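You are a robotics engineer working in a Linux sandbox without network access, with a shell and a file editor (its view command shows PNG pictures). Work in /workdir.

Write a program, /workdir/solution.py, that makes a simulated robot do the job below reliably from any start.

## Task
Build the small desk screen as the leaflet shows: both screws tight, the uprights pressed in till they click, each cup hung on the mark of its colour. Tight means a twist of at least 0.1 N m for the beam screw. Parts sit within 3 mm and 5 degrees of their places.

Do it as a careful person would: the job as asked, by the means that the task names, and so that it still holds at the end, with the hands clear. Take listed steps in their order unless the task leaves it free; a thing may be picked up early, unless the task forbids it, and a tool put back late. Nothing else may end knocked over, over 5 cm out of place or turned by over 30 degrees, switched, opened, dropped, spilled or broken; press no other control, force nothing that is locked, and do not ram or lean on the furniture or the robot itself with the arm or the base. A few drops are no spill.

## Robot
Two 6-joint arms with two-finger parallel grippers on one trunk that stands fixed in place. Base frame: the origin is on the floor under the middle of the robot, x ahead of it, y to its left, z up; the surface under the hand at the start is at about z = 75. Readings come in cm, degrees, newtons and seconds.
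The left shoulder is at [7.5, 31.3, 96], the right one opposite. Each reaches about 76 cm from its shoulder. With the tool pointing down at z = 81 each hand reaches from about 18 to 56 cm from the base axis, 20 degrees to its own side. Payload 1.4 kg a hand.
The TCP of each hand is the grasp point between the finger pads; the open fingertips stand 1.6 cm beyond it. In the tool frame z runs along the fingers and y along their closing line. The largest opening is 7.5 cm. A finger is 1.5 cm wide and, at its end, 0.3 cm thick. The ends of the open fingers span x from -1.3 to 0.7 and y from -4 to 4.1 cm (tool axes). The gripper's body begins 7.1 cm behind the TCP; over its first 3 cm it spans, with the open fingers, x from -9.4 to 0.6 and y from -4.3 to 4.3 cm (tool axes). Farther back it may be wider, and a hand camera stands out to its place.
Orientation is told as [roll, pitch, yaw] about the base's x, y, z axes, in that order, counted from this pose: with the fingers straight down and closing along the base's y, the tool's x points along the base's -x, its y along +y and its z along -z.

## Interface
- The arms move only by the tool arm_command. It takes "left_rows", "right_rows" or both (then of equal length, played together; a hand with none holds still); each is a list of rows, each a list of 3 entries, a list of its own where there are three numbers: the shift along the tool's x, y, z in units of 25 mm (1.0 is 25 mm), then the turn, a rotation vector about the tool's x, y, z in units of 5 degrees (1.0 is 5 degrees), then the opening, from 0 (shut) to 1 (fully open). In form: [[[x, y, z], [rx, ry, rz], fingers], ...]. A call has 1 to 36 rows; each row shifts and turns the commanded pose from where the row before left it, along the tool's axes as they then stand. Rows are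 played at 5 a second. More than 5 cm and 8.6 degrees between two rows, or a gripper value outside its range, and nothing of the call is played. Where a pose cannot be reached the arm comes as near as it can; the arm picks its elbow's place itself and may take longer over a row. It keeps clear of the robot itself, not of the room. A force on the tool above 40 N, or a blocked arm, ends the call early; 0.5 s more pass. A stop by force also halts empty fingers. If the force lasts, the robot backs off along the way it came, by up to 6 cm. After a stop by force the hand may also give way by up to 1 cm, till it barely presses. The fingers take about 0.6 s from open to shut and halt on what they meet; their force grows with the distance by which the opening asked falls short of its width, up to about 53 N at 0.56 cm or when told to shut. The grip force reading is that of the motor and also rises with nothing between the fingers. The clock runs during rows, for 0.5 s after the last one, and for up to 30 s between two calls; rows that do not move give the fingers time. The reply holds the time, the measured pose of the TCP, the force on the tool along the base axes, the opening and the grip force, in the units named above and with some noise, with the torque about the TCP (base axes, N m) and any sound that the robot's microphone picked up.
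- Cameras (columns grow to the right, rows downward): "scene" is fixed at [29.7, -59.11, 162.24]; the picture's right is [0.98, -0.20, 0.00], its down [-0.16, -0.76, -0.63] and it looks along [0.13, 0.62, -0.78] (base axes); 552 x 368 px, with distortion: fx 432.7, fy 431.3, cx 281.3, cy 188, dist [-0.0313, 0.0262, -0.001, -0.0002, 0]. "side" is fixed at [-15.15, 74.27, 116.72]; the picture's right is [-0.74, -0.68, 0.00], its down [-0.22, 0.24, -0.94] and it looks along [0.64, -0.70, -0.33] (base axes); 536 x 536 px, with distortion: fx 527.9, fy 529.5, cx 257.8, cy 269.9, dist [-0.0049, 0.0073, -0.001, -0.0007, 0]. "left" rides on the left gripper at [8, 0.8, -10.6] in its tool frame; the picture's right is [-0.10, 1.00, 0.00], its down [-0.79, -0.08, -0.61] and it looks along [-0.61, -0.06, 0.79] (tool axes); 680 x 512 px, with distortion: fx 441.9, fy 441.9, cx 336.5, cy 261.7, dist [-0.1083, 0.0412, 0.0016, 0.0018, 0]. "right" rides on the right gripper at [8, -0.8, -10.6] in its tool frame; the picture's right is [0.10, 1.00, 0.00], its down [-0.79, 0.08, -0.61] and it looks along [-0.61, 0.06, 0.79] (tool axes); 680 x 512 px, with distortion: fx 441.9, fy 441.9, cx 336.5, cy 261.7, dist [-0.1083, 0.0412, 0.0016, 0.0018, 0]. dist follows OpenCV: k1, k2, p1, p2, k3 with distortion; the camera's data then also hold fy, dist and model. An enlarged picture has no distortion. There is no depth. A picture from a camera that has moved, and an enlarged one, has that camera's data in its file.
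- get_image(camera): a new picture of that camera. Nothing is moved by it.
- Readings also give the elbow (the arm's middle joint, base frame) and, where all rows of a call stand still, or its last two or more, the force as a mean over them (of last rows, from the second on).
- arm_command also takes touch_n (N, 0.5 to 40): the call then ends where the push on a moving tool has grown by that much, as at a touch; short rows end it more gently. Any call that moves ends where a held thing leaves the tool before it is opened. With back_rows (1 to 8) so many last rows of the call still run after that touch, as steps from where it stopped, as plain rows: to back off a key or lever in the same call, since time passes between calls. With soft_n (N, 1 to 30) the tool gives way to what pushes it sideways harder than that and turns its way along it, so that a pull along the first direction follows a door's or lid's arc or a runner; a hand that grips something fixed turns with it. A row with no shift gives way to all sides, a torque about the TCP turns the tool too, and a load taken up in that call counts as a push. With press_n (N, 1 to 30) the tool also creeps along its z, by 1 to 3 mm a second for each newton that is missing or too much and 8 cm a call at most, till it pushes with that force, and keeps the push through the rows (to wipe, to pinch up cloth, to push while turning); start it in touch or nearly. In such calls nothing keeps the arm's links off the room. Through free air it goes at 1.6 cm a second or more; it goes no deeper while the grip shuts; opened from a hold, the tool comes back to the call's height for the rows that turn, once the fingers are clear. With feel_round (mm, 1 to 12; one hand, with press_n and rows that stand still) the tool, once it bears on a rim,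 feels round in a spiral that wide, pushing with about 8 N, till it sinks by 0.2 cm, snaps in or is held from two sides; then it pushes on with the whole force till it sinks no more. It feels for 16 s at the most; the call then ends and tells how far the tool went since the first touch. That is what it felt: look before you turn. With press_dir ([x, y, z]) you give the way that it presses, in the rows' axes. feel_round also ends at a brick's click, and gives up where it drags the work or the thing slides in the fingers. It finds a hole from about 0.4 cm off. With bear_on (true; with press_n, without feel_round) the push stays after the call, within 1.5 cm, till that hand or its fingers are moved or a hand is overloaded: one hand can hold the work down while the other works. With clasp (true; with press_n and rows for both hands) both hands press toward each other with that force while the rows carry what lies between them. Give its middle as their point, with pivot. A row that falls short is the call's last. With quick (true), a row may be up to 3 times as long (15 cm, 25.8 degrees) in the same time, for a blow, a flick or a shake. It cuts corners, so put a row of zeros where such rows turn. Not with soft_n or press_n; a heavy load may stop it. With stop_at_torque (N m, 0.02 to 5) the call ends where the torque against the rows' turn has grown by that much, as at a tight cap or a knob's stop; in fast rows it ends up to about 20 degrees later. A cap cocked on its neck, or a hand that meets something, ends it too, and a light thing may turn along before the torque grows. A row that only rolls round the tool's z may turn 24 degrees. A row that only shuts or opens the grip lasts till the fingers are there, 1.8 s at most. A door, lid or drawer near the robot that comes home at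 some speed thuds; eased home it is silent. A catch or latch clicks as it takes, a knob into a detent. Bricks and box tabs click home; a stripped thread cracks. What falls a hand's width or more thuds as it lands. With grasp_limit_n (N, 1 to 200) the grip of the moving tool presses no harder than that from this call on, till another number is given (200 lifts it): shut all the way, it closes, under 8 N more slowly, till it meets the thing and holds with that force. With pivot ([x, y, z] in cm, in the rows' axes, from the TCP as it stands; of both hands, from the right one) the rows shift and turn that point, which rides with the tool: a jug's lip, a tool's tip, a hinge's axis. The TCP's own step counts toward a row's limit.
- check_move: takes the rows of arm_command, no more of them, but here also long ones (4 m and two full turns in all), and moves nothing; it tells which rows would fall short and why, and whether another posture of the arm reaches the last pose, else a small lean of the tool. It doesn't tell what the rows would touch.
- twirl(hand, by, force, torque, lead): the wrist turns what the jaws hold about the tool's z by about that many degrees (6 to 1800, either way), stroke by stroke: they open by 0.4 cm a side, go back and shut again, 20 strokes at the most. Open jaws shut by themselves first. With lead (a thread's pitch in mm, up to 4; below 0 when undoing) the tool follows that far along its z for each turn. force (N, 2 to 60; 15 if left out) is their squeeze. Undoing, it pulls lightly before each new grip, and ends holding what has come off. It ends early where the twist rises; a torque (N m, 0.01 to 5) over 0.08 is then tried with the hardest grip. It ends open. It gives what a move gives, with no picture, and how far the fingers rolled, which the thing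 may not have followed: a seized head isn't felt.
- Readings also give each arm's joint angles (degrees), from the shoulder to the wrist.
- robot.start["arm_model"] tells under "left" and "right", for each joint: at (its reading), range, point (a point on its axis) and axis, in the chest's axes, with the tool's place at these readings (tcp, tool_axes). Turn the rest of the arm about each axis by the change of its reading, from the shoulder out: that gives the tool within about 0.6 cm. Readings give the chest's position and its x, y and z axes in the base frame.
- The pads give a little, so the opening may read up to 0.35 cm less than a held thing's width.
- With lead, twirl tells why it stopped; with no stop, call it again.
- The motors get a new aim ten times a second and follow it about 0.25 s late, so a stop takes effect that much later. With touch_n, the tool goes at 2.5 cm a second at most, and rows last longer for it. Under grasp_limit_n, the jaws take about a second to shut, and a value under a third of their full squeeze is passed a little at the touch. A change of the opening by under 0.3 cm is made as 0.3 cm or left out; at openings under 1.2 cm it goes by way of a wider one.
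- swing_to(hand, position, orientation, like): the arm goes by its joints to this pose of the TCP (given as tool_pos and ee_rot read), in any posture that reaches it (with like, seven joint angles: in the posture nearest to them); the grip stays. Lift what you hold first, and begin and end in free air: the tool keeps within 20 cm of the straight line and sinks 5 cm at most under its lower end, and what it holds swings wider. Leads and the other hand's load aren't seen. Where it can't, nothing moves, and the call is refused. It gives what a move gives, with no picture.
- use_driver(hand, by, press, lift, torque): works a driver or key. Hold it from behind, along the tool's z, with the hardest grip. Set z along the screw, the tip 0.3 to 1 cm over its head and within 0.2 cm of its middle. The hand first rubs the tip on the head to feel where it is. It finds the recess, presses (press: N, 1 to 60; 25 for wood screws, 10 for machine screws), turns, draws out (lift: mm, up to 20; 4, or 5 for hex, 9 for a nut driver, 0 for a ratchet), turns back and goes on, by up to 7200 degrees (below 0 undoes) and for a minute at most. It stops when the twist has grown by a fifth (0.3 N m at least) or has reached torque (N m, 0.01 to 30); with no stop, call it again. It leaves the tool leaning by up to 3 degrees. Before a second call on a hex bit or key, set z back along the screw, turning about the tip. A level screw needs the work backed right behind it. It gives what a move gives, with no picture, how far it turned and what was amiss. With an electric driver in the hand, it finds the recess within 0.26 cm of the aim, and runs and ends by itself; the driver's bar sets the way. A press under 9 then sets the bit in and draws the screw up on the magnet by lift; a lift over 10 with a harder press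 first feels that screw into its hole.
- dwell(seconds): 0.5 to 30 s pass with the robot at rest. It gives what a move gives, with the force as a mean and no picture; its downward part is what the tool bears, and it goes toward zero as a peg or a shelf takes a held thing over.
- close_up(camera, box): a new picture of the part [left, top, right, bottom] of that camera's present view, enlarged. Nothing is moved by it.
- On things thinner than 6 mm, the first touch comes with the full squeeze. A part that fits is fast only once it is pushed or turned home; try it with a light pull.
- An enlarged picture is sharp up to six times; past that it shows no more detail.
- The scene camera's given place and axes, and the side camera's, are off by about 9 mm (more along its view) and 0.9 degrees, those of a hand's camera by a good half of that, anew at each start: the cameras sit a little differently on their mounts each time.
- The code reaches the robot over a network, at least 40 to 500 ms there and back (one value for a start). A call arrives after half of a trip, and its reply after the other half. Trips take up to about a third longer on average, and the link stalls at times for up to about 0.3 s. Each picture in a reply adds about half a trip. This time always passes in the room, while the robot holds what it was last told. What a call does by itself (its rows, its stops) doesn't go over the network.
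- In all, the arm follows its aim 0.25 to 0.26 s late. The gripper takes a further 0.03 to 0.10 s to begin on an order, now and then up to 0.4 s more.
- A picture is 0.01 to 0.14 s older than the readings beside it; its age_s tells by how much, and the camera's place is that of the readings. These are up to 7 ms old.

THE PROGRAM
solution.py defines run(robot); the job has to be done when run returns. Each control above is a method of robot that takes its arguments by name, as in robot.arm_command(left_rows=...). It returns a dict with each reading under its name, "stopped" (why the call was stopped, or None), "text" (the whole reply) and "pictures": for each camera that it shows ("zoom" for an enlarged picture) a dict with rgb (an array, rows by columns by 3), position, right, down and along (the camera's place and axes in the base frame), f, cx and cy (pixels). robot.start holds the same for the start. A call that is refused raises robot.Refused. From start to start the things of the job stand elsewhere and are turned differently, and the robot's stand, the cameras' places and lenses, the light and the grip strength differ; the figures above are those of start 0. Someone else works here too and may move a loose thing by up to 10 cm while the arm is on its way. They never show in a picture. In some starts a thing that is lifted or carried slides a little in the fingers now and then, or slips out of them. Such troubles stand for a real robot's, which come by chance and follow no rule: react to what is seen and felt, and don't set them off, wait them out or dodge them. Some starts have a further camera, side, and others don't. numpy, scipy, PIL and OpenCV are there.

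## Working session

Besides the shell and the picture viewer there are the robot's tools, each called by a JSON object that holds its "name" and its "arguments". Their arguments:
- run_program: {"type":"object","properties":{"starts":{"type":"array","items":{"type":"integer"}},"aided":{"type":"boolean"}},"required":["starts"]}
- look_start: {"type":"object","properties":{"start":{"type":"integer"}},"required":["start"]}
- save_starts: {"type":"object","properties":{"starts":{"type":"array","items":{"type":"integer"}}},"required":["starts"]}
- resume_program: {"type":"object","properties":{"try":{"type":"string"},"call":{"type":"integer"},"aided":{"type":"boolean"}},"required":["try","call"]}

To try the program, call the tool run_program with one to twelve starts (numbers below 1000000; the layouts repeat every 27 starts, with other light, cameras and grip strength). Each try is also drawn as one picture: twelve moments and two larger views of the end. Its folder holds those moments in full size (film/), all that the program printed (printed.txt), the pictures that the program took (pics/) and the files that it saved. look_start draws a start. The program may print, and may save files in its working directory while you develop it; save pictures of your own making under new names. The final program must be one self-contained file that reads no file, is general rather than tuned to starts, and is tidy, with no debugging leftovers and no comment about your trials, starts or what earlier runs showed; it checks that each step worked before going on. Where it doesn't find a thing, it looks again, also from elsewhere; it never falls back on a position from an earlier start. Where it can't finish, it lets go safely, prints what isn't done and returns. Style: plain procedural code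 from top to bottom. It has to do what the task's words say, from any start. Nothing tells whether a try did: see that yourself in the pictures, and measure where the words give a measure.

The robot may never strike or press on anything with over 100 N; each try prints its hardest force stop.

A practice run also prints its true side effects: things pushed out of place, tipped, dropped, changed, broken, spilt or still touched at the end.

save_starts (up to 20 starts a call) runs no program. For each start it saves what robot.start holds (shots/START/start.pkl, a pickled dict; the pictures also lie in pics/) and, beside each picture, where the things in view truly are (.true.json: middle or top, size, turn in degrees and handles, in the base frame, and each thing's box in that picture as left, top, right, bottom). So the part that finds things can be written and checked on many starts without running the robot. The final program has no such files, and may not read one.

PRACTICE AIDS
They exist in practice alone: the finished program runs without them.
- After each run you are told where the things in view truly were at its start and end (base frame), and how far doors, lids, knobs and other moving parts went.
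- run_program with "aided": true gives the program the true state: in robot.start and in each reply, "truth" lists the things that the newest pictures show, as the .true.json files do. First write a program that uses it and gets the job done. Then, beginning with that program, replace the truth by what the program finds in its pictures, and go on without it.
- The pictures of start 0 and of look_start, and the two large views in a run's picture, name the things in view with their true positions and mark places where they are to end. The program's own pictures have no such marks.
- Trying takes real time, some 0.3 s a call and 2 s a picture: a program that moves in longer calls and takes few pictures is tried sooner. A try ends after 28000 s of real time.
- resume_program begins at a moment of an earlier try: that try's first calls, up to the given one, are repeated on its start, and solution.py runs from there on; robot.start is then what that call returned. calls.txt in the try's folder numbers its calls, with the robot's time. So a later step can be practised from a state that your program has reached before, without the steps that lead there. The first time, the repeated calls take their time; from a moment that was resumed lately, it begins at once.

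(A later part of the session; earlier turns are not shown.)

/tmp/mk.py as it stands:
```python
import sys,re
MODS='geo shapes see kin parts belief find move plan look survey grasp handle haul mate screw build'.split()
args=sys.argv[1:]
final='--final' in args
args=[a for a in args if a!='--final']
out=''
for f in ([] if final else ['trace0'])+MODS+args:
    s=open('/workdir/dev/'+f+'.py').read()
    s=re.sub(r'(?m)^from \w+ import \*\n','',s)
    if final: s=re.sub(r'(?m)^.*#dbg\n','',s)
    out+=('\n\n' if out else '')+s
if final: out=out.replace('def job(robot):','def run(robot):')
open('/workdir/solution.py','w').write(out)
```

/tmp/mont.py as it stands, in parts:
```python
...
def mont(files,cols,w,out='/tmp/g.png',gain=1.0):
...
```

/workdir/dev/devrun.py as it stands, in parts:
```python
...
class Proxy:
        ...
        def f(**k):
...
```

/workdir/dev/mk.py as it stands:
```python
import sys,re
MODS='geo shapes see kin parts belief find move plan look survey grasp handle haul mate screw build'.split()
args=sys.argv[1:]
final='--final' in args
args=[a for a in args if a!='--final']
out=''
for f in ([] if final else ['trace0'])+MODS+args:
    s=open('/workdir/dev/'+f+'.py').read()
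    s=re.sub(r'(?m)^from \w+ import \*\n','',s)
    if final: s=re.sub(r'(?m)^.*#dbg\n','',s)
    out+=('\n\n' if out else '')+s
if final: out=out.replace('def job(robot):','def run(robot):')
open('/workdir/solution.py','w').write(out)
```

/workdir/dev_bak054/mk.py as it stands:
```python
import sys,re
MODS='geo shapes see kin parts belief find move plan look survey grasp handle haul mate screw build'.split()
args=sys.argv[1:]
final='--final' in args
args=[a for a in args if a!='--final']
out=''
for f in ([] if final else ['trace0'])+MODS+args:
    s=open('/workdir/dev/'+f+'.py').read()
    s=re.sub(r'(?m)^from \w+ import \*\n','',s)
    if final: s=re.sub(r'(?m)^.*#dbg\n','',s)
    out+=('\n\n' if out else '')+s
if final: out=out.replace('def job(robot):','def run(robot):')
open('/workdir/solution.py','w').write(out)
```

```bash
cd /workdir/dev; grep -h STROKE ../runs/058_start1133/trace.txt | cut -c1-150 | tail -8; python3 mk.py --final; python3 unused.py; cd ..; python3 -c "import solution; print('imports', solution.run)"; grep -n -E "trace|checkpoint|#dbg|truth|open\(|pickle" solution.py; cp solution.py final_059.py; rm -rf dev_bak059; mkdir dev_bak059; cp dev/*.py dev_bak059/; diff final_054.py final_059.py
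```

```text
STROKE h 0.13 ((80.50 -121.00) (80.40 69.00)) w 0.92 [0.06 0.05 0.05] head [0.10 -0.12 1.68]
STROKE h 0.08 ((80.50 68.00) (80.40 69.00)) w 0.89 [0.04 0.05 0.09] head [0.18 -0.07 1.75]
STROKE h 0.03 ((80.40 -106.00) (80.40 69.00)) w 0.92 [0.05 0.01 0.05] head [0.15 -0.08 1.70]
STROKE h 0.00 ((80.40 94.00) (80.40 69.00)) w 0.92 [0.07 0.13 0.15] head [0.14 -0.07 1.71]
STROKE h 0.00 ((80.40 64.00) (80.40 69.00)) w 0.89 [0.06 0.18 0.14] head [0.12 -0.09 1.73]
STROKE h 0.00 ((80.40 62.00) (80.40 69.00)) w 0.92 [0.25 0.23 0.19] head [0.22 0.06 1.82]
STROKE h 0.00 ((80.40 60.00) (80.40 69.00)) w 0.92 [0.22 0.16 0.24] head [0.18 0.02 1.80]
STROKE h 0.00 ((80.40 59.00) (80.40 69.00)) w 0.92 [0.25 0.17 0.23] head [0.17 0.07 1.82]
unused globals [('run', 2663)]
max line 152
imports <function run at 0x7fc5cc9411c0>
36:    sine, cosine = np.linalg.norm(v), (np.trace(R) - 1) / 2
1710:        dislike = dislike + 4 * ((np.linalg.norm(apart[:, :3, 3], axis=1) < 3) & (np.trace(apart, 0, 1, 2) > 3.9))
846a847
> LENGTHWISE_DOUBT, LENGTHWISE_STEPS = np.diag([0.6 ** 2, 0, 0, 0, 0, 0]), np.r_[-10:-2:1.5, 2.5:11:1.5]
987,989c988,990
< def fit_thing(hand, views, name, widening=0):
<     """Fit a thing, as one piece with the parts that ride on it."""
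<     riders, expected = riders_of(name), inverse(camera_pose(hand)) @ where(name)
---
> def fit_thing(hand, views, name, widening=0, along=0):
>     """Fit a thing, as one piece with the parts that ride on it, near its place or that far along its length."""
>     riders, expected = riders_of(name), inverse(camera_pose(hand)) @ where(name) @ shift(along)
1005a1007,1019
> def find_ends(hand, views, name, fit):
>     """A slat's long edges fit anywhere along its line: move the belief to where an end fits too, if that is clearly better."""
>     trials = [fit_thing(hand, views, name, LENGTHWISE_DOUBT, along) for along in LENGTHWISE_STEPS]
>     trials = [trial for trial in trials if trial["count"] > max(40, 0.6 * fit["count"]) and trial["matrix"][0, 0] > 500]
>     best = max(trials, key=lambda trial: trial["share"], default=fit)
>     along = gap(inverse(camera_pose(hand)) @ where(name), best["pose"])[0]
>     if best["share"] < max(0.85, fit["share"] + 0.1) or abs(along) < (3 if CARRIER[name] else 1.8):
>         return fit
>     relabel(name, shift(along))
>     COVER[SLOT[name], SLOT[name]] += LENGTHWISE_DOUBT
>     return fit_thing(hand, views, name)
> 
> 
1012,1013c1026,1029
<     may_slip = may_slip and CARRIER[name] in (None, *HANDS) and not is_end_on(hand, name)
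<     if may_slip and fit["count"] >= 12 and (fit["share"] < 0.75 or fit["surprise"] > 25):
---
>     loose = CARRIER[name] in (None, *HANDS) and not is_end_on(hand, name)
>     if loose and name in SLATS and fit["count"] > 40 and fit["share"] < 0.88:
>         fit = find_ends(hand, views, name, fit)
>     if loose and may_slip and fit["count"] >= 12 and (fit["share"] < 0.75 or fit["surprise"] > 25):
1749c1765
< def choose_stopover(name, ways, seat, needs, swept=None, ahead=()):
---
> def draw_stopover(name, ways, seat, needs, swept=None, ahead=()):
1766a1783,1790
> def choose_stopover(*wishes):
>     """Draw stopovers till one is nearly comfortable, six at the most, and give the best."""
>     drawn = [draw_stopover(*wishes)]
>     while len(drawn) < 6 and drawn[-1][1] < COMFORTABLE - 2:
>         drawn.append(draw_stopover(*wishes))
>     return max(drawn, key=lambda stopover: stopover[1])
> 
> 
1948a1973
>     print(f"Slipped out of the {hand} hand: {name}. Searching for it.")
2059,2060c2084,2085
< TRAIL = 18.0
< SITE, SITE_ROOM = np.array([39.5, 1.0, -145.0]), np.array([2.5, 3.0, 14.0])
---
> TRAIL = 30.0
> SITE, SITE_ROOM = np.array([38.7, 2.2, -137.0]), np.array([2.0, 2.5, 10.0])
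2082,2083c2107,2108
<     cost = (((places[:, -1] - SITE) / SITE_ROOM) ** 2).sum(1) + (bends[:, 0] ** 2).sum(1) / 20
<     places, cost = places[np.argsort(cost)[:200]], np.sort(cost)[:200]
---
>     cost = (((places[:, -1] - SITE) / SITE_ROOM) ** 2).sum(1) + (bends[:, 0] ** 2).sum(1) / 10
>     places, cost = places[np.argsort(cost)[:400]], np.sort(cost)[:400]
2088,2089c2113,2114
<     cost += 3 * np.maximum(2.5 - nearest.min(1), 0) ** 2 + 10 * np.maximum(1.2 - nearest.min(1), 0) + np.maximum(4 - nearest[:, -1], 0) ** 2
<     cost += np.maximum(21 - points[:, -1, :24, 0].min(1), 0) ** 2
---
>     cost += 3 * np.maximum(1.5 - nearest.min(1), 0) ** 2 + 10 * np.maximum(0.8 - nearest.min(1), 0) + 2 * np.maximum(1.2 - nearest, 0).sum(1)
>     cost += np.maximum(4 - nearest[:, -1], 0) ** 2 + np.maximum(21 - points[:, -1, :24, 0].min(1), 0) ** 2
```

{"name": "run_program", "arguments": {"starts": [108,109,110,111,112,113,114,115,116,117,118,119]}}

```text
start 108: the program ran to its end; ended at 3317 s after 2017 calls; force stops 2, the hardest at 40 N; side effects: none; picture: runs/059_start108/film.png
truly, at the start (base frame, cm): screen foot middle [61.5, 7.0, 77.4], turned -90.0 degrees; round spacer middle [72.6, 31.4, 76.5], turned -164.0 degrees; round spacer middle [63.0, 36.4, 76.5], turned -167.0 degrees; short beam middle [42.4, -13.1, 76.2], turned -84.0 degrees; felt slat middle [34.7, 29.9, 77.8], turned -92.0 degrees; felt slat middle [38.5, 29.8, 77.8], turned -92.0 degrees; felt slat middle [30.9, 30.0, 77.8], turned -92.0 degrees; top rail middle [33.5, -12.7, 75.7], turned -92.0 degrees; pen cup middle [53.1, -14.9, 79.4], turned -84.0 degrees; clip cup middle [52.9, -22.1, 77.7], turned -92.0 degrees; note cup middle [52.6, -33.1, 78.4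], turned -83.0 degrees; beam screw middle [49.5, 32.5, 77.2], turned 172.0 degrees; grooved upright middle [53.8, 41.5, 84.5], turned -98.0 degrees; beam screw middle [49.0, 28.5, 77.2], turned 172.0 degrees; grooved upright middle [53.0, 35.5, 84.5], turned -98.0 degrees; slat rest middle [34.7, 29.9, 76.0], turned -92.0 degrees
truly, at the end (base frame, cm): screen foot middle [39.8, 2.0, 77.4], turned -137.0 degrees; round spacer middle [47.1, 8.9, 77.3], turned 72.0 degrees; round spacer middle [32.6, -4.9, 77.3], turned 22.0 degrees; short beam middle [39.9, 2.0, 80.0], turned 43.0 degrees; felt slat middle [39.9, 2.0, 84.1], turned 43.0 degrees; felt slat middle [39.9, 2.0, 88.5], turned -137.0 degrees; felt slat middle [39.8, 1.9, 92.9], turned 43.0 degrees; top rail middle [40.0, 2.1, 96.1], turned -137.0 degrees; pen cup middle [46.4, 10.6, 92.7], turned -137.0 degrees; clip cup middle [38.7, 3.4, 94.5], turned -137.0 degrees; note cup middle [31.2, -3.9, 93.7], turned -137.0 degrees; beam screw middle [32.5, -4.9, 80.4], turned 68.0 degrees; grooved upright middle [27.3, -9.7, 87.9], turned 43.0 degrees; beam screw middle [47.1, 8.8, 80.4], turned 87.0 degrees; grooved upright middle [52.5, 13.8, 88.0], turned -137.0 degrees; slat rest middle [34.7, 29.9, 76.0], turned -92.0 degrees
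The desk screen is built.

start 109: the program ran to its end; ended at 3473 s after 1733 calls; force stops 0; side effects: none; picture: runs/059_start109/film.png
truly, at the start (base frame, cm): screen foot middle [61.5, 7.0, 77.4], turned -90.0 degrees; round spacer middle [72.4, 26.9, 76.5], turned -145.0 degrees; round spacer middle [61.0, 28.6, 76.5], turned -175.0 degrees; short beam middle [40.6, -14.1, 76.2], turned -87.0 degrees; felt slat middle [33.6, 26.3, 77.8], turned -98.0 degrees; felt slat middle [37.4, 25.8, 77.8], turned -98.0 degrees; felt slat middle [29.8, 26.8, 77.8], turned -98.0 degrees; top rail middle [30.8, -11.2, 75.7], turned -103.0 degrees; pen cup middle [49.2, -10.2, 79.4], turned -74.0 degrees; clip cup middle [49.7, -20.4, 77.7], turned -70.0 degrees; note cup middle [53.5, -29.9, 78.4], turned -74.0 degrees; beam screw middle [48.8, 26.0, 77.2], turned 179.0 degrees; grooved upright middle [51.9, 35.5, 84.5], turned -91.0 degrees; beam screw middle [48.8, 22.0, 77.2], turned 179.0 degrees; grooved upright middle [51.8, 29.5, 84.5], turned -91.0 degrees; slat rest middle [33.6, 26.3, 76.0], turned -98.0 degrees
truly, at the end (base frame, cm): screen foot middle [40.1, 0.9, 77.4], turned -140.0 degrees; round spacer middle [47.8, 7.3, 77.3], turned 127.0 degrees; round spacer middle [32.4, -5.5, 77.3], turned 56.0 degrees; short beam middle [40.1, 0.9, 80.0], turned -140.0 degrees; felt slat middle [40.2, 0.9, 84.1], turned -140.0 degrees; felt slat middle [40.0, 0.8, 88.5], turned -140.0 degrees; felt slat middle [40.0, 0.8, 92.9], turned -140.0 degrees; top rail middle [40.1, 1.0, 96.1], turned -140.0 degrees; pen cup middle [47.0, 9.1, 92.7], turned -140.0 degrees; clip cup middle [39.1, 2.4, 94.5], turned -140.0 degrees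; note cup middle [31.1, -4.5, 93.7], turned -140.0 degrees; beam screw middle [32.4, -5.5, 80.4], turned 70.0 degrees; grooved upright middle [26.9, -10.2, 87.9], turned 41.0 degrees; beam screw middle [47.8, 7.3, 80.4], turned 78.0 degrees; grooved upright middle [53.2, 11.9, 88.0], turned -140.0 degrees; slat rest middle [33.4, 26.3, 76.0], turned -98.0 degrees
Slipped out of the right hand: rail. Searching for it.
The desk screen is built.

start 110: the program ran to its end; ended at 3685 s after 1839 calls; force stops 0; side effects: none; picture: runs/059_start110/film.png
truly, at the start (base frame, cm): screen foot middle [61.5, 7.0, 77.4], turned -90.0 degrees; round spacer middle [72.6, 29.4, 76.5], turned -151.0 degrees; round spacer middle [59.9, 32.9, 76.5], turned 162.0 degrees; short beam middle [40.9, -20.2, 76.2], turned -86.0 degrees; felt slat middle [34.2, 32.0, 77.8], turned -83.0 degrees; felt slat middle [38.0, 32.5, 77.8], turned -83.0 degrees; felt slat middle [30.4, 31.6, 77.8], turned -83.0 degrees; top rail middle [32.9, -6.9, 75.7], turned -94.0 degrees; pen cup middle [50.9, -9.2, 79.4], turned -81.0 degrees; clip cup middle [51.2, -18.2, 77.7], turned -94.0 degrees; note cup middle [51.1, -32.6, 78.4], turned -89.0 degrees; beam screw middle [49.5, 30.5, 77.2], turned 180.0 degrees; grooved upright middle [52.5, 40.0, 84.5], turned -90.0 degrees; beam screw middle [49.5, 26.5, 77.2], turned 180.0 degrees; grooved upright middle [52.5, 34.0, 84.5], turned -90.0 degrees; slat rest middle [34.2, 32.0, 76.0], turned -83.0 degrees
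truly, at the end (base frame, cm): screen foot middle [40.0, 1.9, 77.4], turned -136.0 degrees; round spacer middle [47.2, 8.8, 77.3], turned 91.0 degrees; round spacer middle [32.7, -4.9, 77.3], turned 53.0 degrees; short beam middle [40.0, 1.9, 80.0], turned 43.0 degrees; felt slat middle [40.0, 2.0, 84.1], turned 43.0 degrees; felt slat middle [40.0, 1.8, 88.5], turned -137.0 degrees; felt slat middle [39.9, 1.8, 92.9], turned -137.0 degrees; top rail middle [40.0, 1.9, 96.1], turned -136.0 degrees; pen cup middle [46.3, 10.4, 92.7], turned -136.0 degrees; clip cup middle [38.8, 3.2, 94.5], turned -136.0 degrees; note cup middle [31.3, -4.1, 93.7], turned -136.0 degrees; beam screw middle [32.7, -5.0, 80.4], turned 82.0 degrees; grooved upright middle [27.5, -9.9, 88.0], turned 44.0 degrees; beam screw middle [47.3, 8.8, 80.4], turned 66.0 degrees; grooved upright middle [52.5, 13.7, 87.9], turned -136.0 degrees; slat rest middle [34.2, 32.0, 76.0], turned -83.0 degrees
The desk screen is built.

start 111: the program ran to its end; ended at 3840 s after 1766 calls; force stops 0; side effects: none; picture: runs/059_start111/film.png
truly, at the start (base frame, cm): screen foot middle [61.5, 7.0, 77.4], turned -90.0 degrees; round spacer middle [63.5, 29.6, 76.5], turned 176.0 degrees; round spacer middle [70.5, 43.6, 76.5], turned -171.0 degrees; short beam middle [42.0, -13.4, 76.2], turned -84.0 degrees; felt slat middle [31.5, 28.3, 77.8], turned -91.0 degrees; felt slat middle [35.3, 28.2, 77.8], turned -91.0 degrees; felt slat middle [27.7, 28.4, 77.8], turned -91.0 degrees; top rail middle [29.0, -10.8, 75.7], turned -72.0 degrees; pen cup middle [54.5, -15.1, 79.4], turned -96.0 degrees; clip cup middle [52.4, -22.7, 77.7], turned -96.0 degrees; note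 cup middle [53.6, -36.1, 78.4], turned -95.0 degrees; beam screw middle [48.4, 30.1, 77.2], turned -177.0 degrees; grooved upright middle [50.9, 39.7, 84.5], turned -87.0 degrees; beam screw middle [48.6, 26.1, 77.2], turned -177.0 degrees; grooved upright middle [51.2, 33.7, 84.5], turned -87.0 degrees; slat rest middle [31.5, 28.3, 76.0], turned -91.0 degrees
truly, at the end (base frame, cm): screen foot middle [37.9, 1.9, 77.4], turned -132.0 degrees; round spacer middle [44.6, 9.3, 77.3], turned 43.0 degrees; round spacer middle [31.2, -5.6, 77.3], turned 54.0 degrees; short beam middle [37.9, 2.0, 80.0], turned 48.0 degrees; felt slat middle [37.9, 2.0, 84.1], turned 48.0 degrees; felt slat middle [37.9, 1.9, 88.5], turned -132.0 degrees; felt slat middle [37.9, 1.9, 92.9], turned -132.0 degrees; top rail middle [38.0, 2.0, 96.1], turned -132.0 degrees; pen cup middle [43.6, 11.0, 92.7], turned -132.0 degrees; clip cup middle [36.6, 3.2, 94.5], turned -132.0 degrees; note cup middle [29.8, -4.8, 93.7], turned -132.0 degrees; beam screw middle [31.2, -5.6, 80.4], turned 76.0 degrees; grooved upright middle [26.4, -10.9, 87.9], turned 49.0 degrees; beam screw middle [44.6, 9.3, 80.4], turned 66.0 degrees; grooved upright middle [49.4, 14.8, 87.9], turned -132.0 degrees; slat rest middle [31.5, 28.3, 76.0], turned -91.0 degrees
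The desk screen is built.

start 112: the program ran to its end; ended at 3102 s after 1911 calls; force stops 0; side effects: none; picture: runs/059_start112/film.png
truly, at the start (base frame, cm): screen foot middle [61.5, 7.0, 77.4], turned -90.0 degrees; round spacer middle [71.1, 33.2, 76.5], turned -178.0 degrees; round spacer middle [60.2, 36.7, 76.5], turned 161.0 degrees; short beam middle [41.7, -14.0, 76.2], turned -93.0 degrees; felt slat middle [34.3, 28.8, 77.8], turned -85.0 degrees; felt slat middle [38.1, 29.1, 77.8], turned -85.0 degrees; felt slat middle [30.5, 28.5, 77.8], turned -85.0 degrees; top rail middle [27.7, -11.8, 75.7], turned -90.0 degrees; pen cup middle [50.4, -11.6, 79.4], turned -80.0 degrees; clip cup middle [50.3, -20.8, 77.7], turned -109.0 degrees; note cup middle [50.4, -35.5, 78.4], turned -93.0 degrees; grooved upright middle [52.1, 39.5, 84.5], turned -94.0 degrees; beam screw middle [48.2, 26.3, 77.2], turned 176.0 degrees; grooved upright middle [51.7, 33.6, 84.5], turned -94.0 degrees; slat rest middle [34.3, 28.8, 76.0], turned -85.0 degrees; fittings block middle [50.2, 33.4, 76.1], turned -94.0 degrees
truly, at the end (base frame, cm): screen foot middle [40.2, 0.5, 77.4], turned -134.0 degrees; round spacer middle [47.2, 7.6, 77.3], turned 74.0 degrees; round spacer middle [33.3, -6.6, 77.3], turned -51.0 degrees; short beam middle [40.3, 0.4, 80.0], turned -134.0 degrees; felt slat middle [40.3, 0.5, 84.1], turned -134.0 degrees; felt slat middle [40.3, 0.3, 88.5], turned 46.0 degrees; felt slat middle [40.3, 0.3, 92.9], turned -134.0 degrees; top rail middle [40.4, 0.4, 96.1], turned -134.0 degrees; pen cup middle [46.4, 9.3, 92.8], turned -134.0 degrees; clip cup middle [39.0, 1.7, 94.5], turned -134.0 degrees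; note cup middle [31.8, -6.0, 93.7], turned -134.0 degrees; beam screw middle [33.3, -6.7, 80.4], turned -105.0 degrees; grooved upright middle [28.3, -11.9, 87.9], turned 46.0 degrees; grooved upright middle [52.2, 12.8, 88.0], turned -134.0 degrees; slat rest middle [34.2, 28.8, 76.0], turned -85.0 degrees; fittings block middle [50.1, 33.4, 76.1], turned -94.0 degrees
The desk screen is built.

start 113: the program ran to its end; ended at 3107 s after 1779 calls; force stops 0; side effects: none; picture: runs/059_start113/film.png
truly, at the start (base frame, cm): screen foot middle [61.5, 7.0, 77.4], turned -90.0 degrees; round spacer middle [71.9, 22.7, 76.5], turned 170.0 degrees; round spacer middle [68.2, 43.5, 76.5], turned 163.0 degrees; short beam middle [42.7, -10.3, 76.2], turned -89.0 degrees; felt slat middle [36.4, 29.4, 77.8], turned -86.0 degrees; felt slat middle [40.1, 29.7, 77.8], turned -86.0 degrees; felt slat middle [32.6, 29.1, 77.8], turned -86.0 degrees; top rail middle [34.7, -13.5, 75.7], turned -93.0 degrees; pen cup middle [50.5, -0.1, 79.4], turned -121.0 degrees; clip cup middle [50.9, -22.3, 77.7], turned -99.0 degrees; note cup middle [49.6, -34.7, 78.4], turned -98.0 degrees; beam screw middle [48.4, 26.4, 77.2], turned 178.0 degrees; grooved upright middle [51.8, 35.7, 84.5], turned -92.0 degrees; beam screw middle [48.2, 22.4, 77.2], turned 178.0 degrees; grooved upright middle [51.5, 29.7, 84.5], turned -92.0 degrees; slat rest middle [36.4, 29.4, 76.0], turned -86.0 degrees
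truly, at the end (base frame, cm): screen foot middle [39.9, 1.0, 77.4], turned -138.0 degrees; round spacer middle [47.3, 7.7, 77.3], turned 162.0 degrees; round spacer middle [32.5, -5.7, 77.3], turned 21.0 degrees; short beam middle [39.9, 1.0, 80.0], turned 42.0 degrees; felt slat middle [39.9, 1.0, 84.1], turned -138.0 degrees; felt slat middle [39.9, 1.0, 88.5], turned 42.0 degrees; felt slat middle [39.9, 1.0, 92.9], turned -138.0 degrees; top rail middle [40.0, 1.0, 96.1], turned -138.0 degrees; pen cup middle [46.5, 9.4, 92.7], turned -138.0 degrees; clip cup middle [38.8, 2.4, 94.5], turned -138.0 degrees; note cup middle [31.2, -4.7, 93.7], turned -138.0 degrees; beam screw middle [32.5, -5.7, 80.4], turned 73.0 degrees; grooved upright middle [27.1, -10.5, 88.0], turned 42.0 degrees; grooved upright middle [52.7, 12.5, 87.9], turned -139.0 degrees; slat rest middle [36.1, 29.4, 76.0], turned -86.0 degrees; fittings block middle [50.0, 29.5, 76.1], turned -93.0 degrees
The desk screen is built.

start 114: the program ran to its end; ended at 2856 s after 1763 calls; force stops 0; side effects: none; picture: runs/059_start114/film.png
truly, at the start (base frame, cm): screen foot middle [61.5, 7.0, 77.4], turned -90.0 degrees; round spacer middle [68.9, 31.1, 76.5], turned 177.0 degrees; round spacer middle [67.5, 44.7, 76.5], turned 146.0 degrees; short beam middle [42.4, -12.1, 76.2], turned -87.0 degrees; felt slat middle [34.3, 27.6, 77.8], turned -109.0 degrees; felt slat middle [37.9, 26.3, 77.8], turned -109.0 degrees; felt slat middle [30.7, 28.8, 77.8], turned -109.0 degrees; top rail middle [27.6, -10.6, 75.7], turned -75.0 degrees; pen cup middle [51.2, -13.7, 79.4], turned -81.0 degrees; clip cup middle [54.7, -26.7, 77.7], turned -89.0 degrees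; note cup middle [54.4, -36.4, 78.4], turned -102.0 degrees; beam screw middle [48.5, 34.5, 77.2], turned 177.0 degrees; grooved upright middle [52.0, 43.8, 84.5], turned -93.0 degrees; beam screw middle [48.3, 30.5, 77.2], turned 177.0 degrees; grooved upright middle [51.7, 37.8, 84.5], turned -93.0 degrees; slat rest middle [34.3, 27.6, 76.0], turned -109.0 degrees
truly, at the end (base frame, cm): screen foot middle [39.2, 2.4, 77.4], turned -132.0 degrees; round spacer middle [32.5, -5.0, 77.3], turned 96.0 degrees; round spacer middle [45.8, 9.9, 77.3], turned 91.0 degrees; short beam middle [39.2, 2.5, 80.0], turned -132.0 degrees; felt slat middle [39.1, 2.4, 84.1], turned 48.0 degrees; felt slat middle [39.2, 2.4, 88.5], turned -132.0 degrees; felt slat middle [39.1, 2.3, 92.9], turned -132.0 degrees; top rail middle [39.2, 2.4, 96.1], turned -132.0 degrees; pen cup middle [44.8, 11.4, 92.7], turned -132.0 degrees; clip cup middle [37.8, 3.6, 94.5], turned -132.0 degrees; note cup middle [31.0, -4.3, 93.7], turned -132.0 degrees; beam screw middle [32.5, -5.1, 80.4], turned 85.0 degrees; grooved upright middle [27.7, -10.4, 88.0], turned 49.0 degrees; beam screw middle [45.8, 9.9, 80.4], turned 71.0 degrees; grooved upright middle [50.6, 15.3, 87.9], turned -132.0 degrees; slat rest middle [34.2, 27.6, 76.0], turned -109.0 degrees
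The desk screen is built.

start 115: the program ran to its end; ended at 3839 s after 1866 calls; force stops 0; side effects: none; picture: runs/059_start115/film.png
truly, at the start (base frame, cm): screen foot middle [61.5, 7.0, 77.4], turned -90.0 degrees; round spacer middle [73.5, 24.2, 76.5], turned 179.0 degrees; round spacer middle [72.2, 41.3, 76.5], turned -168.0 degrees; short beam middle [43.4, -13.0, 76.2], turned -88.0 degrees; felt slat middle [37.9, 30.7, 77.8], turned -92.0 degrees; felt slat middle [41.7, 30.5, 77.8], turned -92.0 degrees; felt slat middle [34.1, 30.8, 77.8], turned -92.0 degrees; top rail middle [28.7, -10.3, 75.7], turned -109.0 degrees; pen cup middle [51.3, -13.9, 79.4], turned -88.0 degrees; clip cup middle [51.2, -20.9, 77.7], turned -92.0 degrees; note cup middle [52.8, -32.0, 78.4], turned -116.0 degrees; grooved upright middle [51.0, 41.2, 84.5], turned -85.0 degrees; grooved upright middle [51.5, 35.2, 84.5], turned -85.0 degrees; slat rest middle [37.9, 30.7, 76.0], turned -92.0 degrees; fittings block middle [50.1, 34.8, 76.1], turned -85.0 degrees; cross screwdriver middle [62.4, -24.3, 76.5], turned -103.0 degrees
truly, at the end (base frame, cm): screen foot middle [41.9, 1.4, 77.4], turned -136.0 degrees; round spacer middle [49.1, 8.3, 77.3], turned 170.0 degrees; round spacer middle [34.7, -5.5, 77.3], turned 47.0 degrees; short beam middle [41.9, 1.5, 80.0], turned 44.0 degrees; felt slat middle [42.0, 1.5, 84.1], turned -136.0 degrees; felt slat middle [41.9, 1.4, 88.5], turned -136.0 degrees; felt slat middle [41.8, 1.4, 92.9], turned -136.0 degrees; top rail middle [41.8, 1.6, 96.1], turned -136.0 degrees; pen cup middle [48.2, 10.1, 92.7], turned -136.0 degrees; clip cup middle [40.7, 2.9, 94.5], turned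 -136.0 degrees; note cup middle [33.2, -4.5, 93.7], turned -136.0 degrees; beam screw middle [34.7, -5.5, 80.4], turned 75.0 degrees; grooved upright middle [29.4, -10.4, 87.9], turned 44.0 degrees; grooved upright middle [54.3, 13.4, 87.9], turned -136.0 degrees; slat rest middle [37.7, 30.7, 76.0], turned -92.0 degrees; fittings block middle [50.0, 34.8, 76.1], turned -85.0 degrees
The desk screen is built.

start 116: the program ran to its end; ended at 3068 s after 1802 calls; force stops 0; side effects: none; picture: runs/059_start116/film.png
truly, at the start (base frame, cm): screen foot middle [61.5, 7.0, 77.4], turned -90.0 degrees; round spacer middle [62.2, 32.3, 76.5], turned 158.0 degrees; round spacer middle [67.6, 44.8, 76.5], turned 157.0 degrees; short beam middle [42.1, -9.9, 76.2], turned -95.0 degrees; felt slat middle [35.3, 30.0, 77.8], turned -82.0 degrees; felt slat middle [39.1, 30.5, 77.8], turned -82.0 degrees; felt slat middle [31.5, 29.4, 77.8], turned -82.0 degrees; top rail middle [32.8, -17.3, 75.7], turned -84.0 degrees; pen cup middle [51.3, -13.6, 79.4], turned -94.0 degrees; clip cup middle [51.4, -22.8, 77.7], turned -89.0 degrees; note cup middle [53.6, -34.5, 78.4], turned -97.0 degrees; beam screw middle [48.9, 32.8, 77.2], turned -177.0 degrees; grooved upright middle [51.4, 42.4, 84.5], turned -87.0 degrees; beam screw middle [49.2, 28.8, 77.2], turned -177.0 degrees; grooved upright middle [51.7, 36.4, 84.5], turned -87.0 degrees; slat rest middle [35.3, 30.0, 76.0], turned -82.0 degrees
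truly, at the end (base frame, cm): screen foot middle [40.4, 0.9, 77.4], turned -136.0 degrees; round spacer middle [47.7, 7.8, 77.3], turned 2.0 degrees; round spacer middle [33.2, -6.0, 77.3], turned -9.0 degrees; short beam middle [40.4, 0.9, 80.0], turned 44.0 degrees; felt slat middle [40.4, 0.9, 84.1], turned -136.0 degrees; felt slat middle [40.5, 0.9, 88.5], turned -136.0 degrees; felt slat middle [40.4, 0.8, 92.9], turned 44.0 degrees; top rail middle [40.4, 1.0, 96.1], turned -137.0 degrees; pen cup middle [46.8, 9.5, 92.7], turned -137.0 degrees; clip cup middle [39.3, 2.4, 94.5], turned -137.0 degrees; note cup middle [31.8, -5.1, 93.7], turned -136.0 degrees; beam screw middle [33.2, -6.0, 80.4], turned 73.0 degrees; grooved upright middle [27.9, -11.0, 87.9], turned 44.0 degrees; beam screw middle [47.7, 7.8, 80.4], turned -173.0 degrees; grooved upright middle [52.8, 12.7, 87.9], turned -137.0 degrees; slat rest middle [35.2, 30.0, 76.0], turned -82.0 degrees
The desk screen is built.

start 117: the program ran to its end; ended at 3351 s after 1873 calls; force stops 1, the hardest at 40 N; side effects: none; picture: runs/059_start117/film.png
truly, at the start (base frame, cm): screen foot middle [62.0, 8.5, 77.4], turned -90.0 degrees; round spacer middle [63.3, 30.6, 76.5], turned -169.0 degrees; round spacer middle [51.4, 44.0, 76.5], turned 169.0 degrees; short beam middle [41.6, -20.5, 76.2], turned -87.0 degrees; felt slat middle [31.8, 26.7, 77.8], turned -111.0 degrees; felt slat middle [35.4, 25.4, 77.8], turned -111.0 degrees; felt slat middle [28.3, 28.1, 77.8], turned -111.0 degrees; top rail middle [33.2, -20.3, 75.7], turned -86.0 degrees; pen cup middle [51.7, -8.7, 79.4], turned -99.0 degrees; clip cup middle [52.2, -17.8, 77.7], turned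 -103.0 degrees; note cup middle [50.7, -35.5, 78.4], turned -93.0 degrees; beam screw middle [49.2, 26.7, 77.2], turned -180.0 degrees; grooved upright middle [52.1, 36.3, 84.5], turned -90.0 degrees; beam screw middle [49.2, 22.7, 77.2], turned -180.0 degrees; grooved upright middle [52.2, 30.3, 84.5], turned -90.0 degrees; slat rest middle [31.8, 26.7, 76.0], turned -111.0 degrees
truly, at the end (base frame, cm): screen foot middle [40.9, 2.1, 77.4], turned -138.0 degrees; round spacer middle [48.3, 8.8, 77.3], turned -139.0 degrees; round spacer middle [33.5, -4.6, 77.3], turned -21.0 degrees; short beam middle [40.9, 2.1, 80.0], turned -137.0 degrees; felt slat middle [40.9, 2.1, 84.1], turned -137.0 degrees; felt slat middle [40.9, 2.0, 88.5], turned -138.0 degrees; felt slat middle [40.9, 2.1, 92.9], turned -138.0 degrees; top rail middle [40.8, 2.0, 96.1], turned -137.0 degrees; pen cup middle [47.4, 10.5, 92.7], turned -137.0 degrees; clip cup middle [39.6, 3.4, 94.5], turned -137.0 degrees; note cup middle [32.0, -3.8, 93.7], turned -137.0 degrees; grooved upright middle [28.2, -9.5, 87.9], turned 43.0 degrees; grooved upright middle [53.5, 13.7, 87.9], turned -137.0 degrees; slat rest middle [31.8, 26.8, 76.0], turned -111.0 degrees; fittings block middle [50.2, 30.0, 76.1], turned -92.0 degrees; cross screwdriver middle [63.0, -29.7, 76.5], turned -102.0 degrees
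The desk screen is built.

start 118: the program ran to its end; ended at 3132 s after 1819 calls; force stops 0; side effects: none; picture: runs/059_start118/film.png
truly, at the start (base frame, cm): screen foot middle [61.5, 12.0, 77.4], turned -90.0 degrees; round spacer middle [70.0, 36.5, 76.5], turned -168.0 degrees; round spacer middle [59.8, 42.7, 76.5], turned -166.0 degrees; short beam middle [42.2, -10.3, 76.2], turned -84.0 degrees; felt slat middle [28.7, 28.5, 77.8], turned -91.0 degrees; felt slat middle [32.5, 28.4, 77.8], turned -91.0 degrees; felt slat middle [24.9, 28.6, 77.8], turned -91.0 degrees; top rail middle [29.6, -9.2, 75.7], turned -98.0 degrees; pen cup middle [51.4, -7.8, 79.4], turned -93.0 degrees; clip cup middle [51.9, -15.7, 77.7], turned -92.0 degrees; note cup middle [51.4, -25.3, 78.4], turned -98.0 degrees; grooved upright middle [52.2, 42.0, 84.5], turned -93.0 degrees; beam screw middle [48.4, 28.7, 77.2], turned 177.0 degrees; grooved upright middle [51.8, 36.0, 84.5], turned -93.0 degrees; slat rest middle [28.7, 28.5, 76.0], turned -91.0 degrees; fittings block middle [50.3, 35.8, 76.1], turned -93.0 degrees
truly, at the end (base frame, cm): screen foot middle [38.0, 2.8, 77.4], turned -129.0 degrees; round spacer middle [44.3, 10.6, 77.3], turned 61.0 degrees; round spacer middle [31.7, -5.0, 77.3], turned 75.0 degrees; short beam middle [37.9, 2.8, 80.0], turned 51.0 degrees; felt slat middle [37.9, 2.8, 84.1], turned -129.0 degrees; felt slat middle [37.9, 2.7, 88.5], turned -129.0 degrees; felt slat middle [37.9, 2.7, 92.9], turned -129.0 degrees; top rail middle [38.0, 2.8, 96.1], turned -129.0 degrees; pen cup middle [43.2, 12.1, 92.7], turned -129.0 degrees; clip cup middle [36.6, 4.0, 94.5], turned -129.0 degrees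; note cup middle [30.1, -4.3, 93.7], turned -129.0 degrees; beam screw middle [31.7, -4.9, 80.4], turned -156.0 degrees; grooved upright middle [27.1, -10.5, 87.9], turned 52.0 degrees; beam screw middle [44.3, 10.6, 80.4], turned 62.0 degrees; grooved upright middle [48.8, 16.2, 87.9], turned -130.0 degrees; slat rest middle [28.7, 28.5, 76.0], turned -91.0 degrees
The desk screen is built.

start 119: the program ran to its end; ended at 2932 s after 1811 calls; force stops 0; side effects: none; picture: runs/059_start119/film.png
truly, at the start (base frame, cm): screen foot middle [61.5, 7.0, 77.4], turned -90.0 degrees; round spacer middle [64.5, 29.2, 76.5], turned -155.0 degrees; round spacer middle [70.2, 38.6, 76.5], turned 154.0 degrees; short beam middle [42.8, -12.4, 76.2], turned -88.0 degrees; felt slat middle [34.8, 26.5, 77.8], turned -98.0 degrees; felt slat middle [38.5, 26.0, 77.8], turned -98.0 degrees; felt slat middle [31.0, 27.0, 77.8], turned -98.0 degrees; top rail middle [27.8, -12.6, 75.7], turned -93.0 degrees; pen cup middle [51.5, -11.2, 79.4], turned -85.0 degrees; clip cup middle [51.1, -21.3, 77.7], turned -76.0 degrees; note cup middle [52.6, -30.2, 78.4], turned -98.0 degrees; grooved upright middle [52.3, 40.7, 84.5], turned -94.0 degrees; grooved upright middle [51.8, 34.7, 84.5], turned -94.0 degrees; slat rest middle [34.8, 26.5, 76.0], turned -98.0 degrees; fittings block middle [50.3, 34.5, 76.1], turned -94.0 degrees; cross screwdriver middle [60.7, -29.3, 76.5], turned -84.0 degrees
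truly, at the end (base frame, cm): screen foot middle [40.0, 0.6, 77.4], turned -134.0 degrees; round spacer middle [47.0, 7.8, 77.3], turned 155.0 degrees; round spacer middle [33.1, -6.6, 77.3], turned -1.0 degrees; short beam middle [40.0, 0.7, 80.0], turned 46.0 degrees; felt slat middle [39.9, 0.6, 84.1], turned -134.0 degrees; felt slat middle [40.0, 0.6, 88.5], turned 46.0 degrees; felt slat middle [39.9, 0.6, 92.9], turned -134.0 degrees; top rail middle [40.0, 0.8, 96.1], turned -134.0 degrees; pen cup middle [46.1, 9.6, 92.7], turned -134.0 degrees; clip cup middle [38.8, 2.0, 94.5], turned -134.0 degrees; note cup middle [31.6, -5.7, 93.7], turned -134.0 degrees; grooved upright middle [28.0, -11.7, 87.9], turned 47.0 degrees; grooved upright middle [51.9, 13.1, 88.0], turned -134.0 degrees; slat rest middle [34.7, 26.5, 76.0], turned -98.0 degrees; fittings block middle [50.3, 34.6, 76.1], turned -94.0 degrees; cross screwdriver middle [60.7, -29.3, 76.5], turned -84.0 degrees
Slipped out of the right hand: beam. Searching for it.
The desk screen is built.
```

```bash
cd /workdir/dev; ls ../runs/059_start108 ../runs/059_start108/film; cat mont.py; for s in 108 117; do grep -n -i -E "limit at|blocked|stopp" ../runs/059_start$s/calls.txt | head -5; done; head -3 ../runs/059_start108/calls.txt | cut -c1-200
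```

```text
../runs/059_start108:
calls.txt
film
film.png
pics
printed.txt
solution.py

../runs/059_start108/film:
00_0s.png
01_84s.png
02_163s.png
03_328s.png
04_516s.png
05_876s.png
06_1085s.png
07_1491s.png
08_1835s.png
09_2510s.png
10_2934s.png
11_3317s.png
import sys,cv2,numpy as np,glob
def mont(files,cols,w,out='/tmp/g.png',gain=1.0):
    ims=[]
    for f in files:
        im=cv2.imread(f) if isinstance(f,str) else f
        h=int(w*512/680); im=cv2.resize(im,(w,h),interpolation=cv2.INTER_AREA if im.shape[1]>w else cv2.INTER_CUBIC)
        if gain!=1: im=(255*(im/255.)**(1/gain)).astype(np.uint8)
        if isinstance(f,str): cv2.putText(im,f.split('/')[-1][:-4],(3,14),0,0.45,(0,255,255),1)
        ims.append(im)
    while len(ims)%cols: ims.append(np.zeros_like(ims[0]))
    cv2.imwrite(out,np.vstack([np.hstack(ims[i:i+cols]) for i in range(0,len(ims),cols)]))
def picfiles(n):
    run=glob.glob(f'/workdir/runs/{int(n):03d}_*')[0]
    return sorted([f for f in glob.glob(f'{run}/pics/*.png') if '/000_' not in f],key=lambda f:int(f.split('/')[-1].split('_')[0]))
if __name__=='__main__':
    import os
    if os.path.exists('/tmp/g.png'): os.remove('/tmp/g.png')
    fs=picfiles(sys.argv[1])
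    cols,w=int(sys.argv[2]),int(sys.argv[3])
    ids=[]
    for a in sys.argv[4].split(','):
        if '-' in a: x,y=a.split('-'); ids+=range(int(x),int(y)+1)
        else: ids.append(int(a))
    mont([fs[i] for i in ids],cols,w,gain=float(sys.argv[5]) if len(sys.argv)>5 else 1)
1 0.8 s swing_to
2 1.7 s swing_to
3 3.0 s arm_command
```

View /workdir/runs/059_start119/film.png

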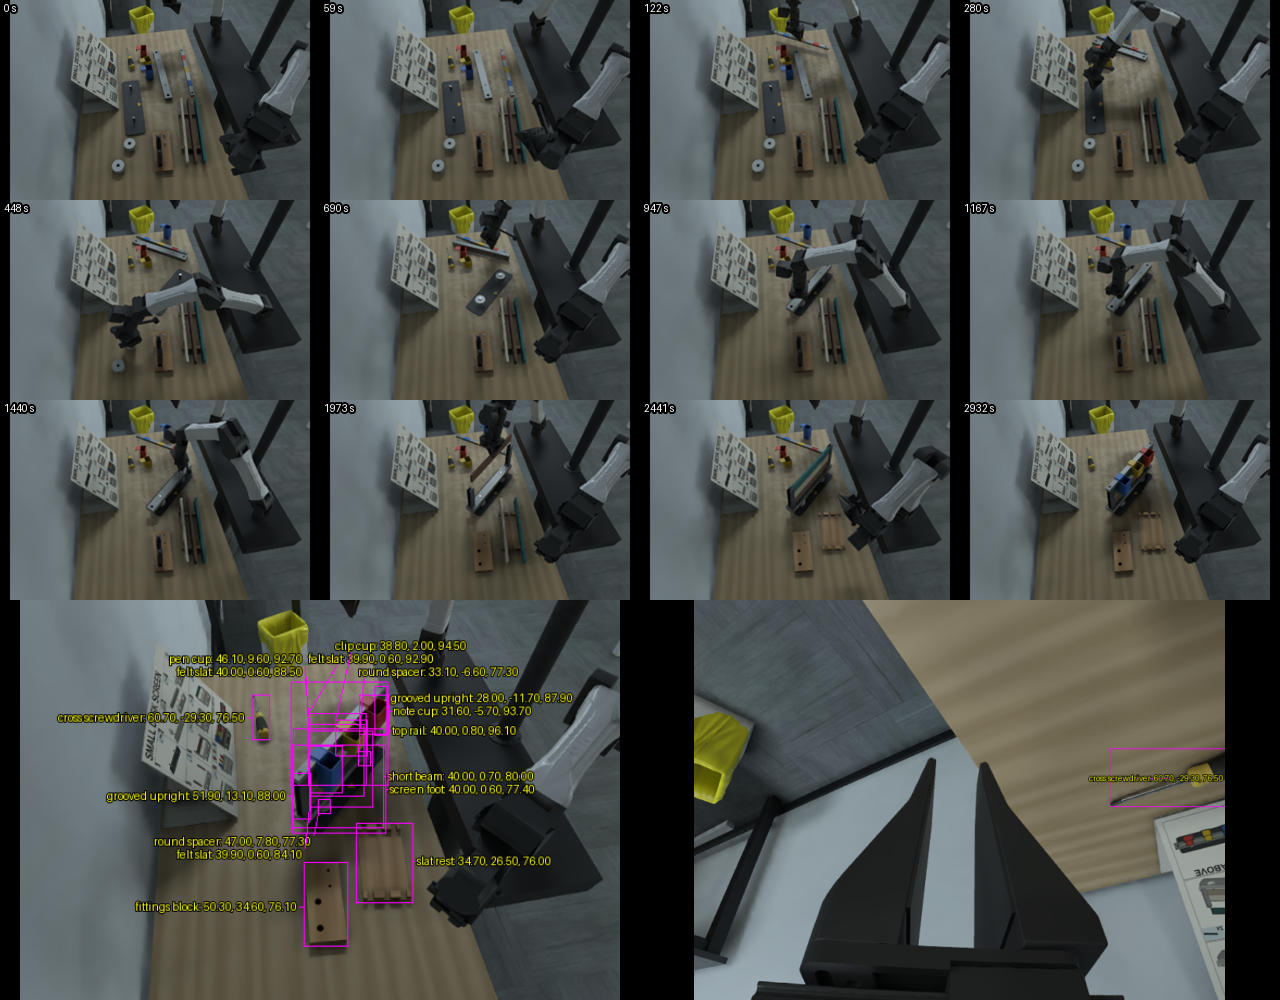

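```bash
cd /workdir/dev; python3 - <<'E'
import glob,cv2,mont,numpy as np
ims=[]
for s in range(108,120):
    fs=sorted([f for f in glob.glob(f'/workdir/runs/059_start{s}/pics/*.png') if '/000_' not in f and 'zoom' not in f],key=lambda f:int(f.split('/')[-1].split('_')[0]))
    im=cv2.imread(fs[-1]); im=(255*np.clip(im/np.percentile(im,99),0,1)**0.7).astype(np.uint8)
    cv2.putText(im,str(s),(5,30),0,1,(0,255,255),2); ims.append(im)
mont.mont(ims,4,400)
E
```

```text
(no output)
```

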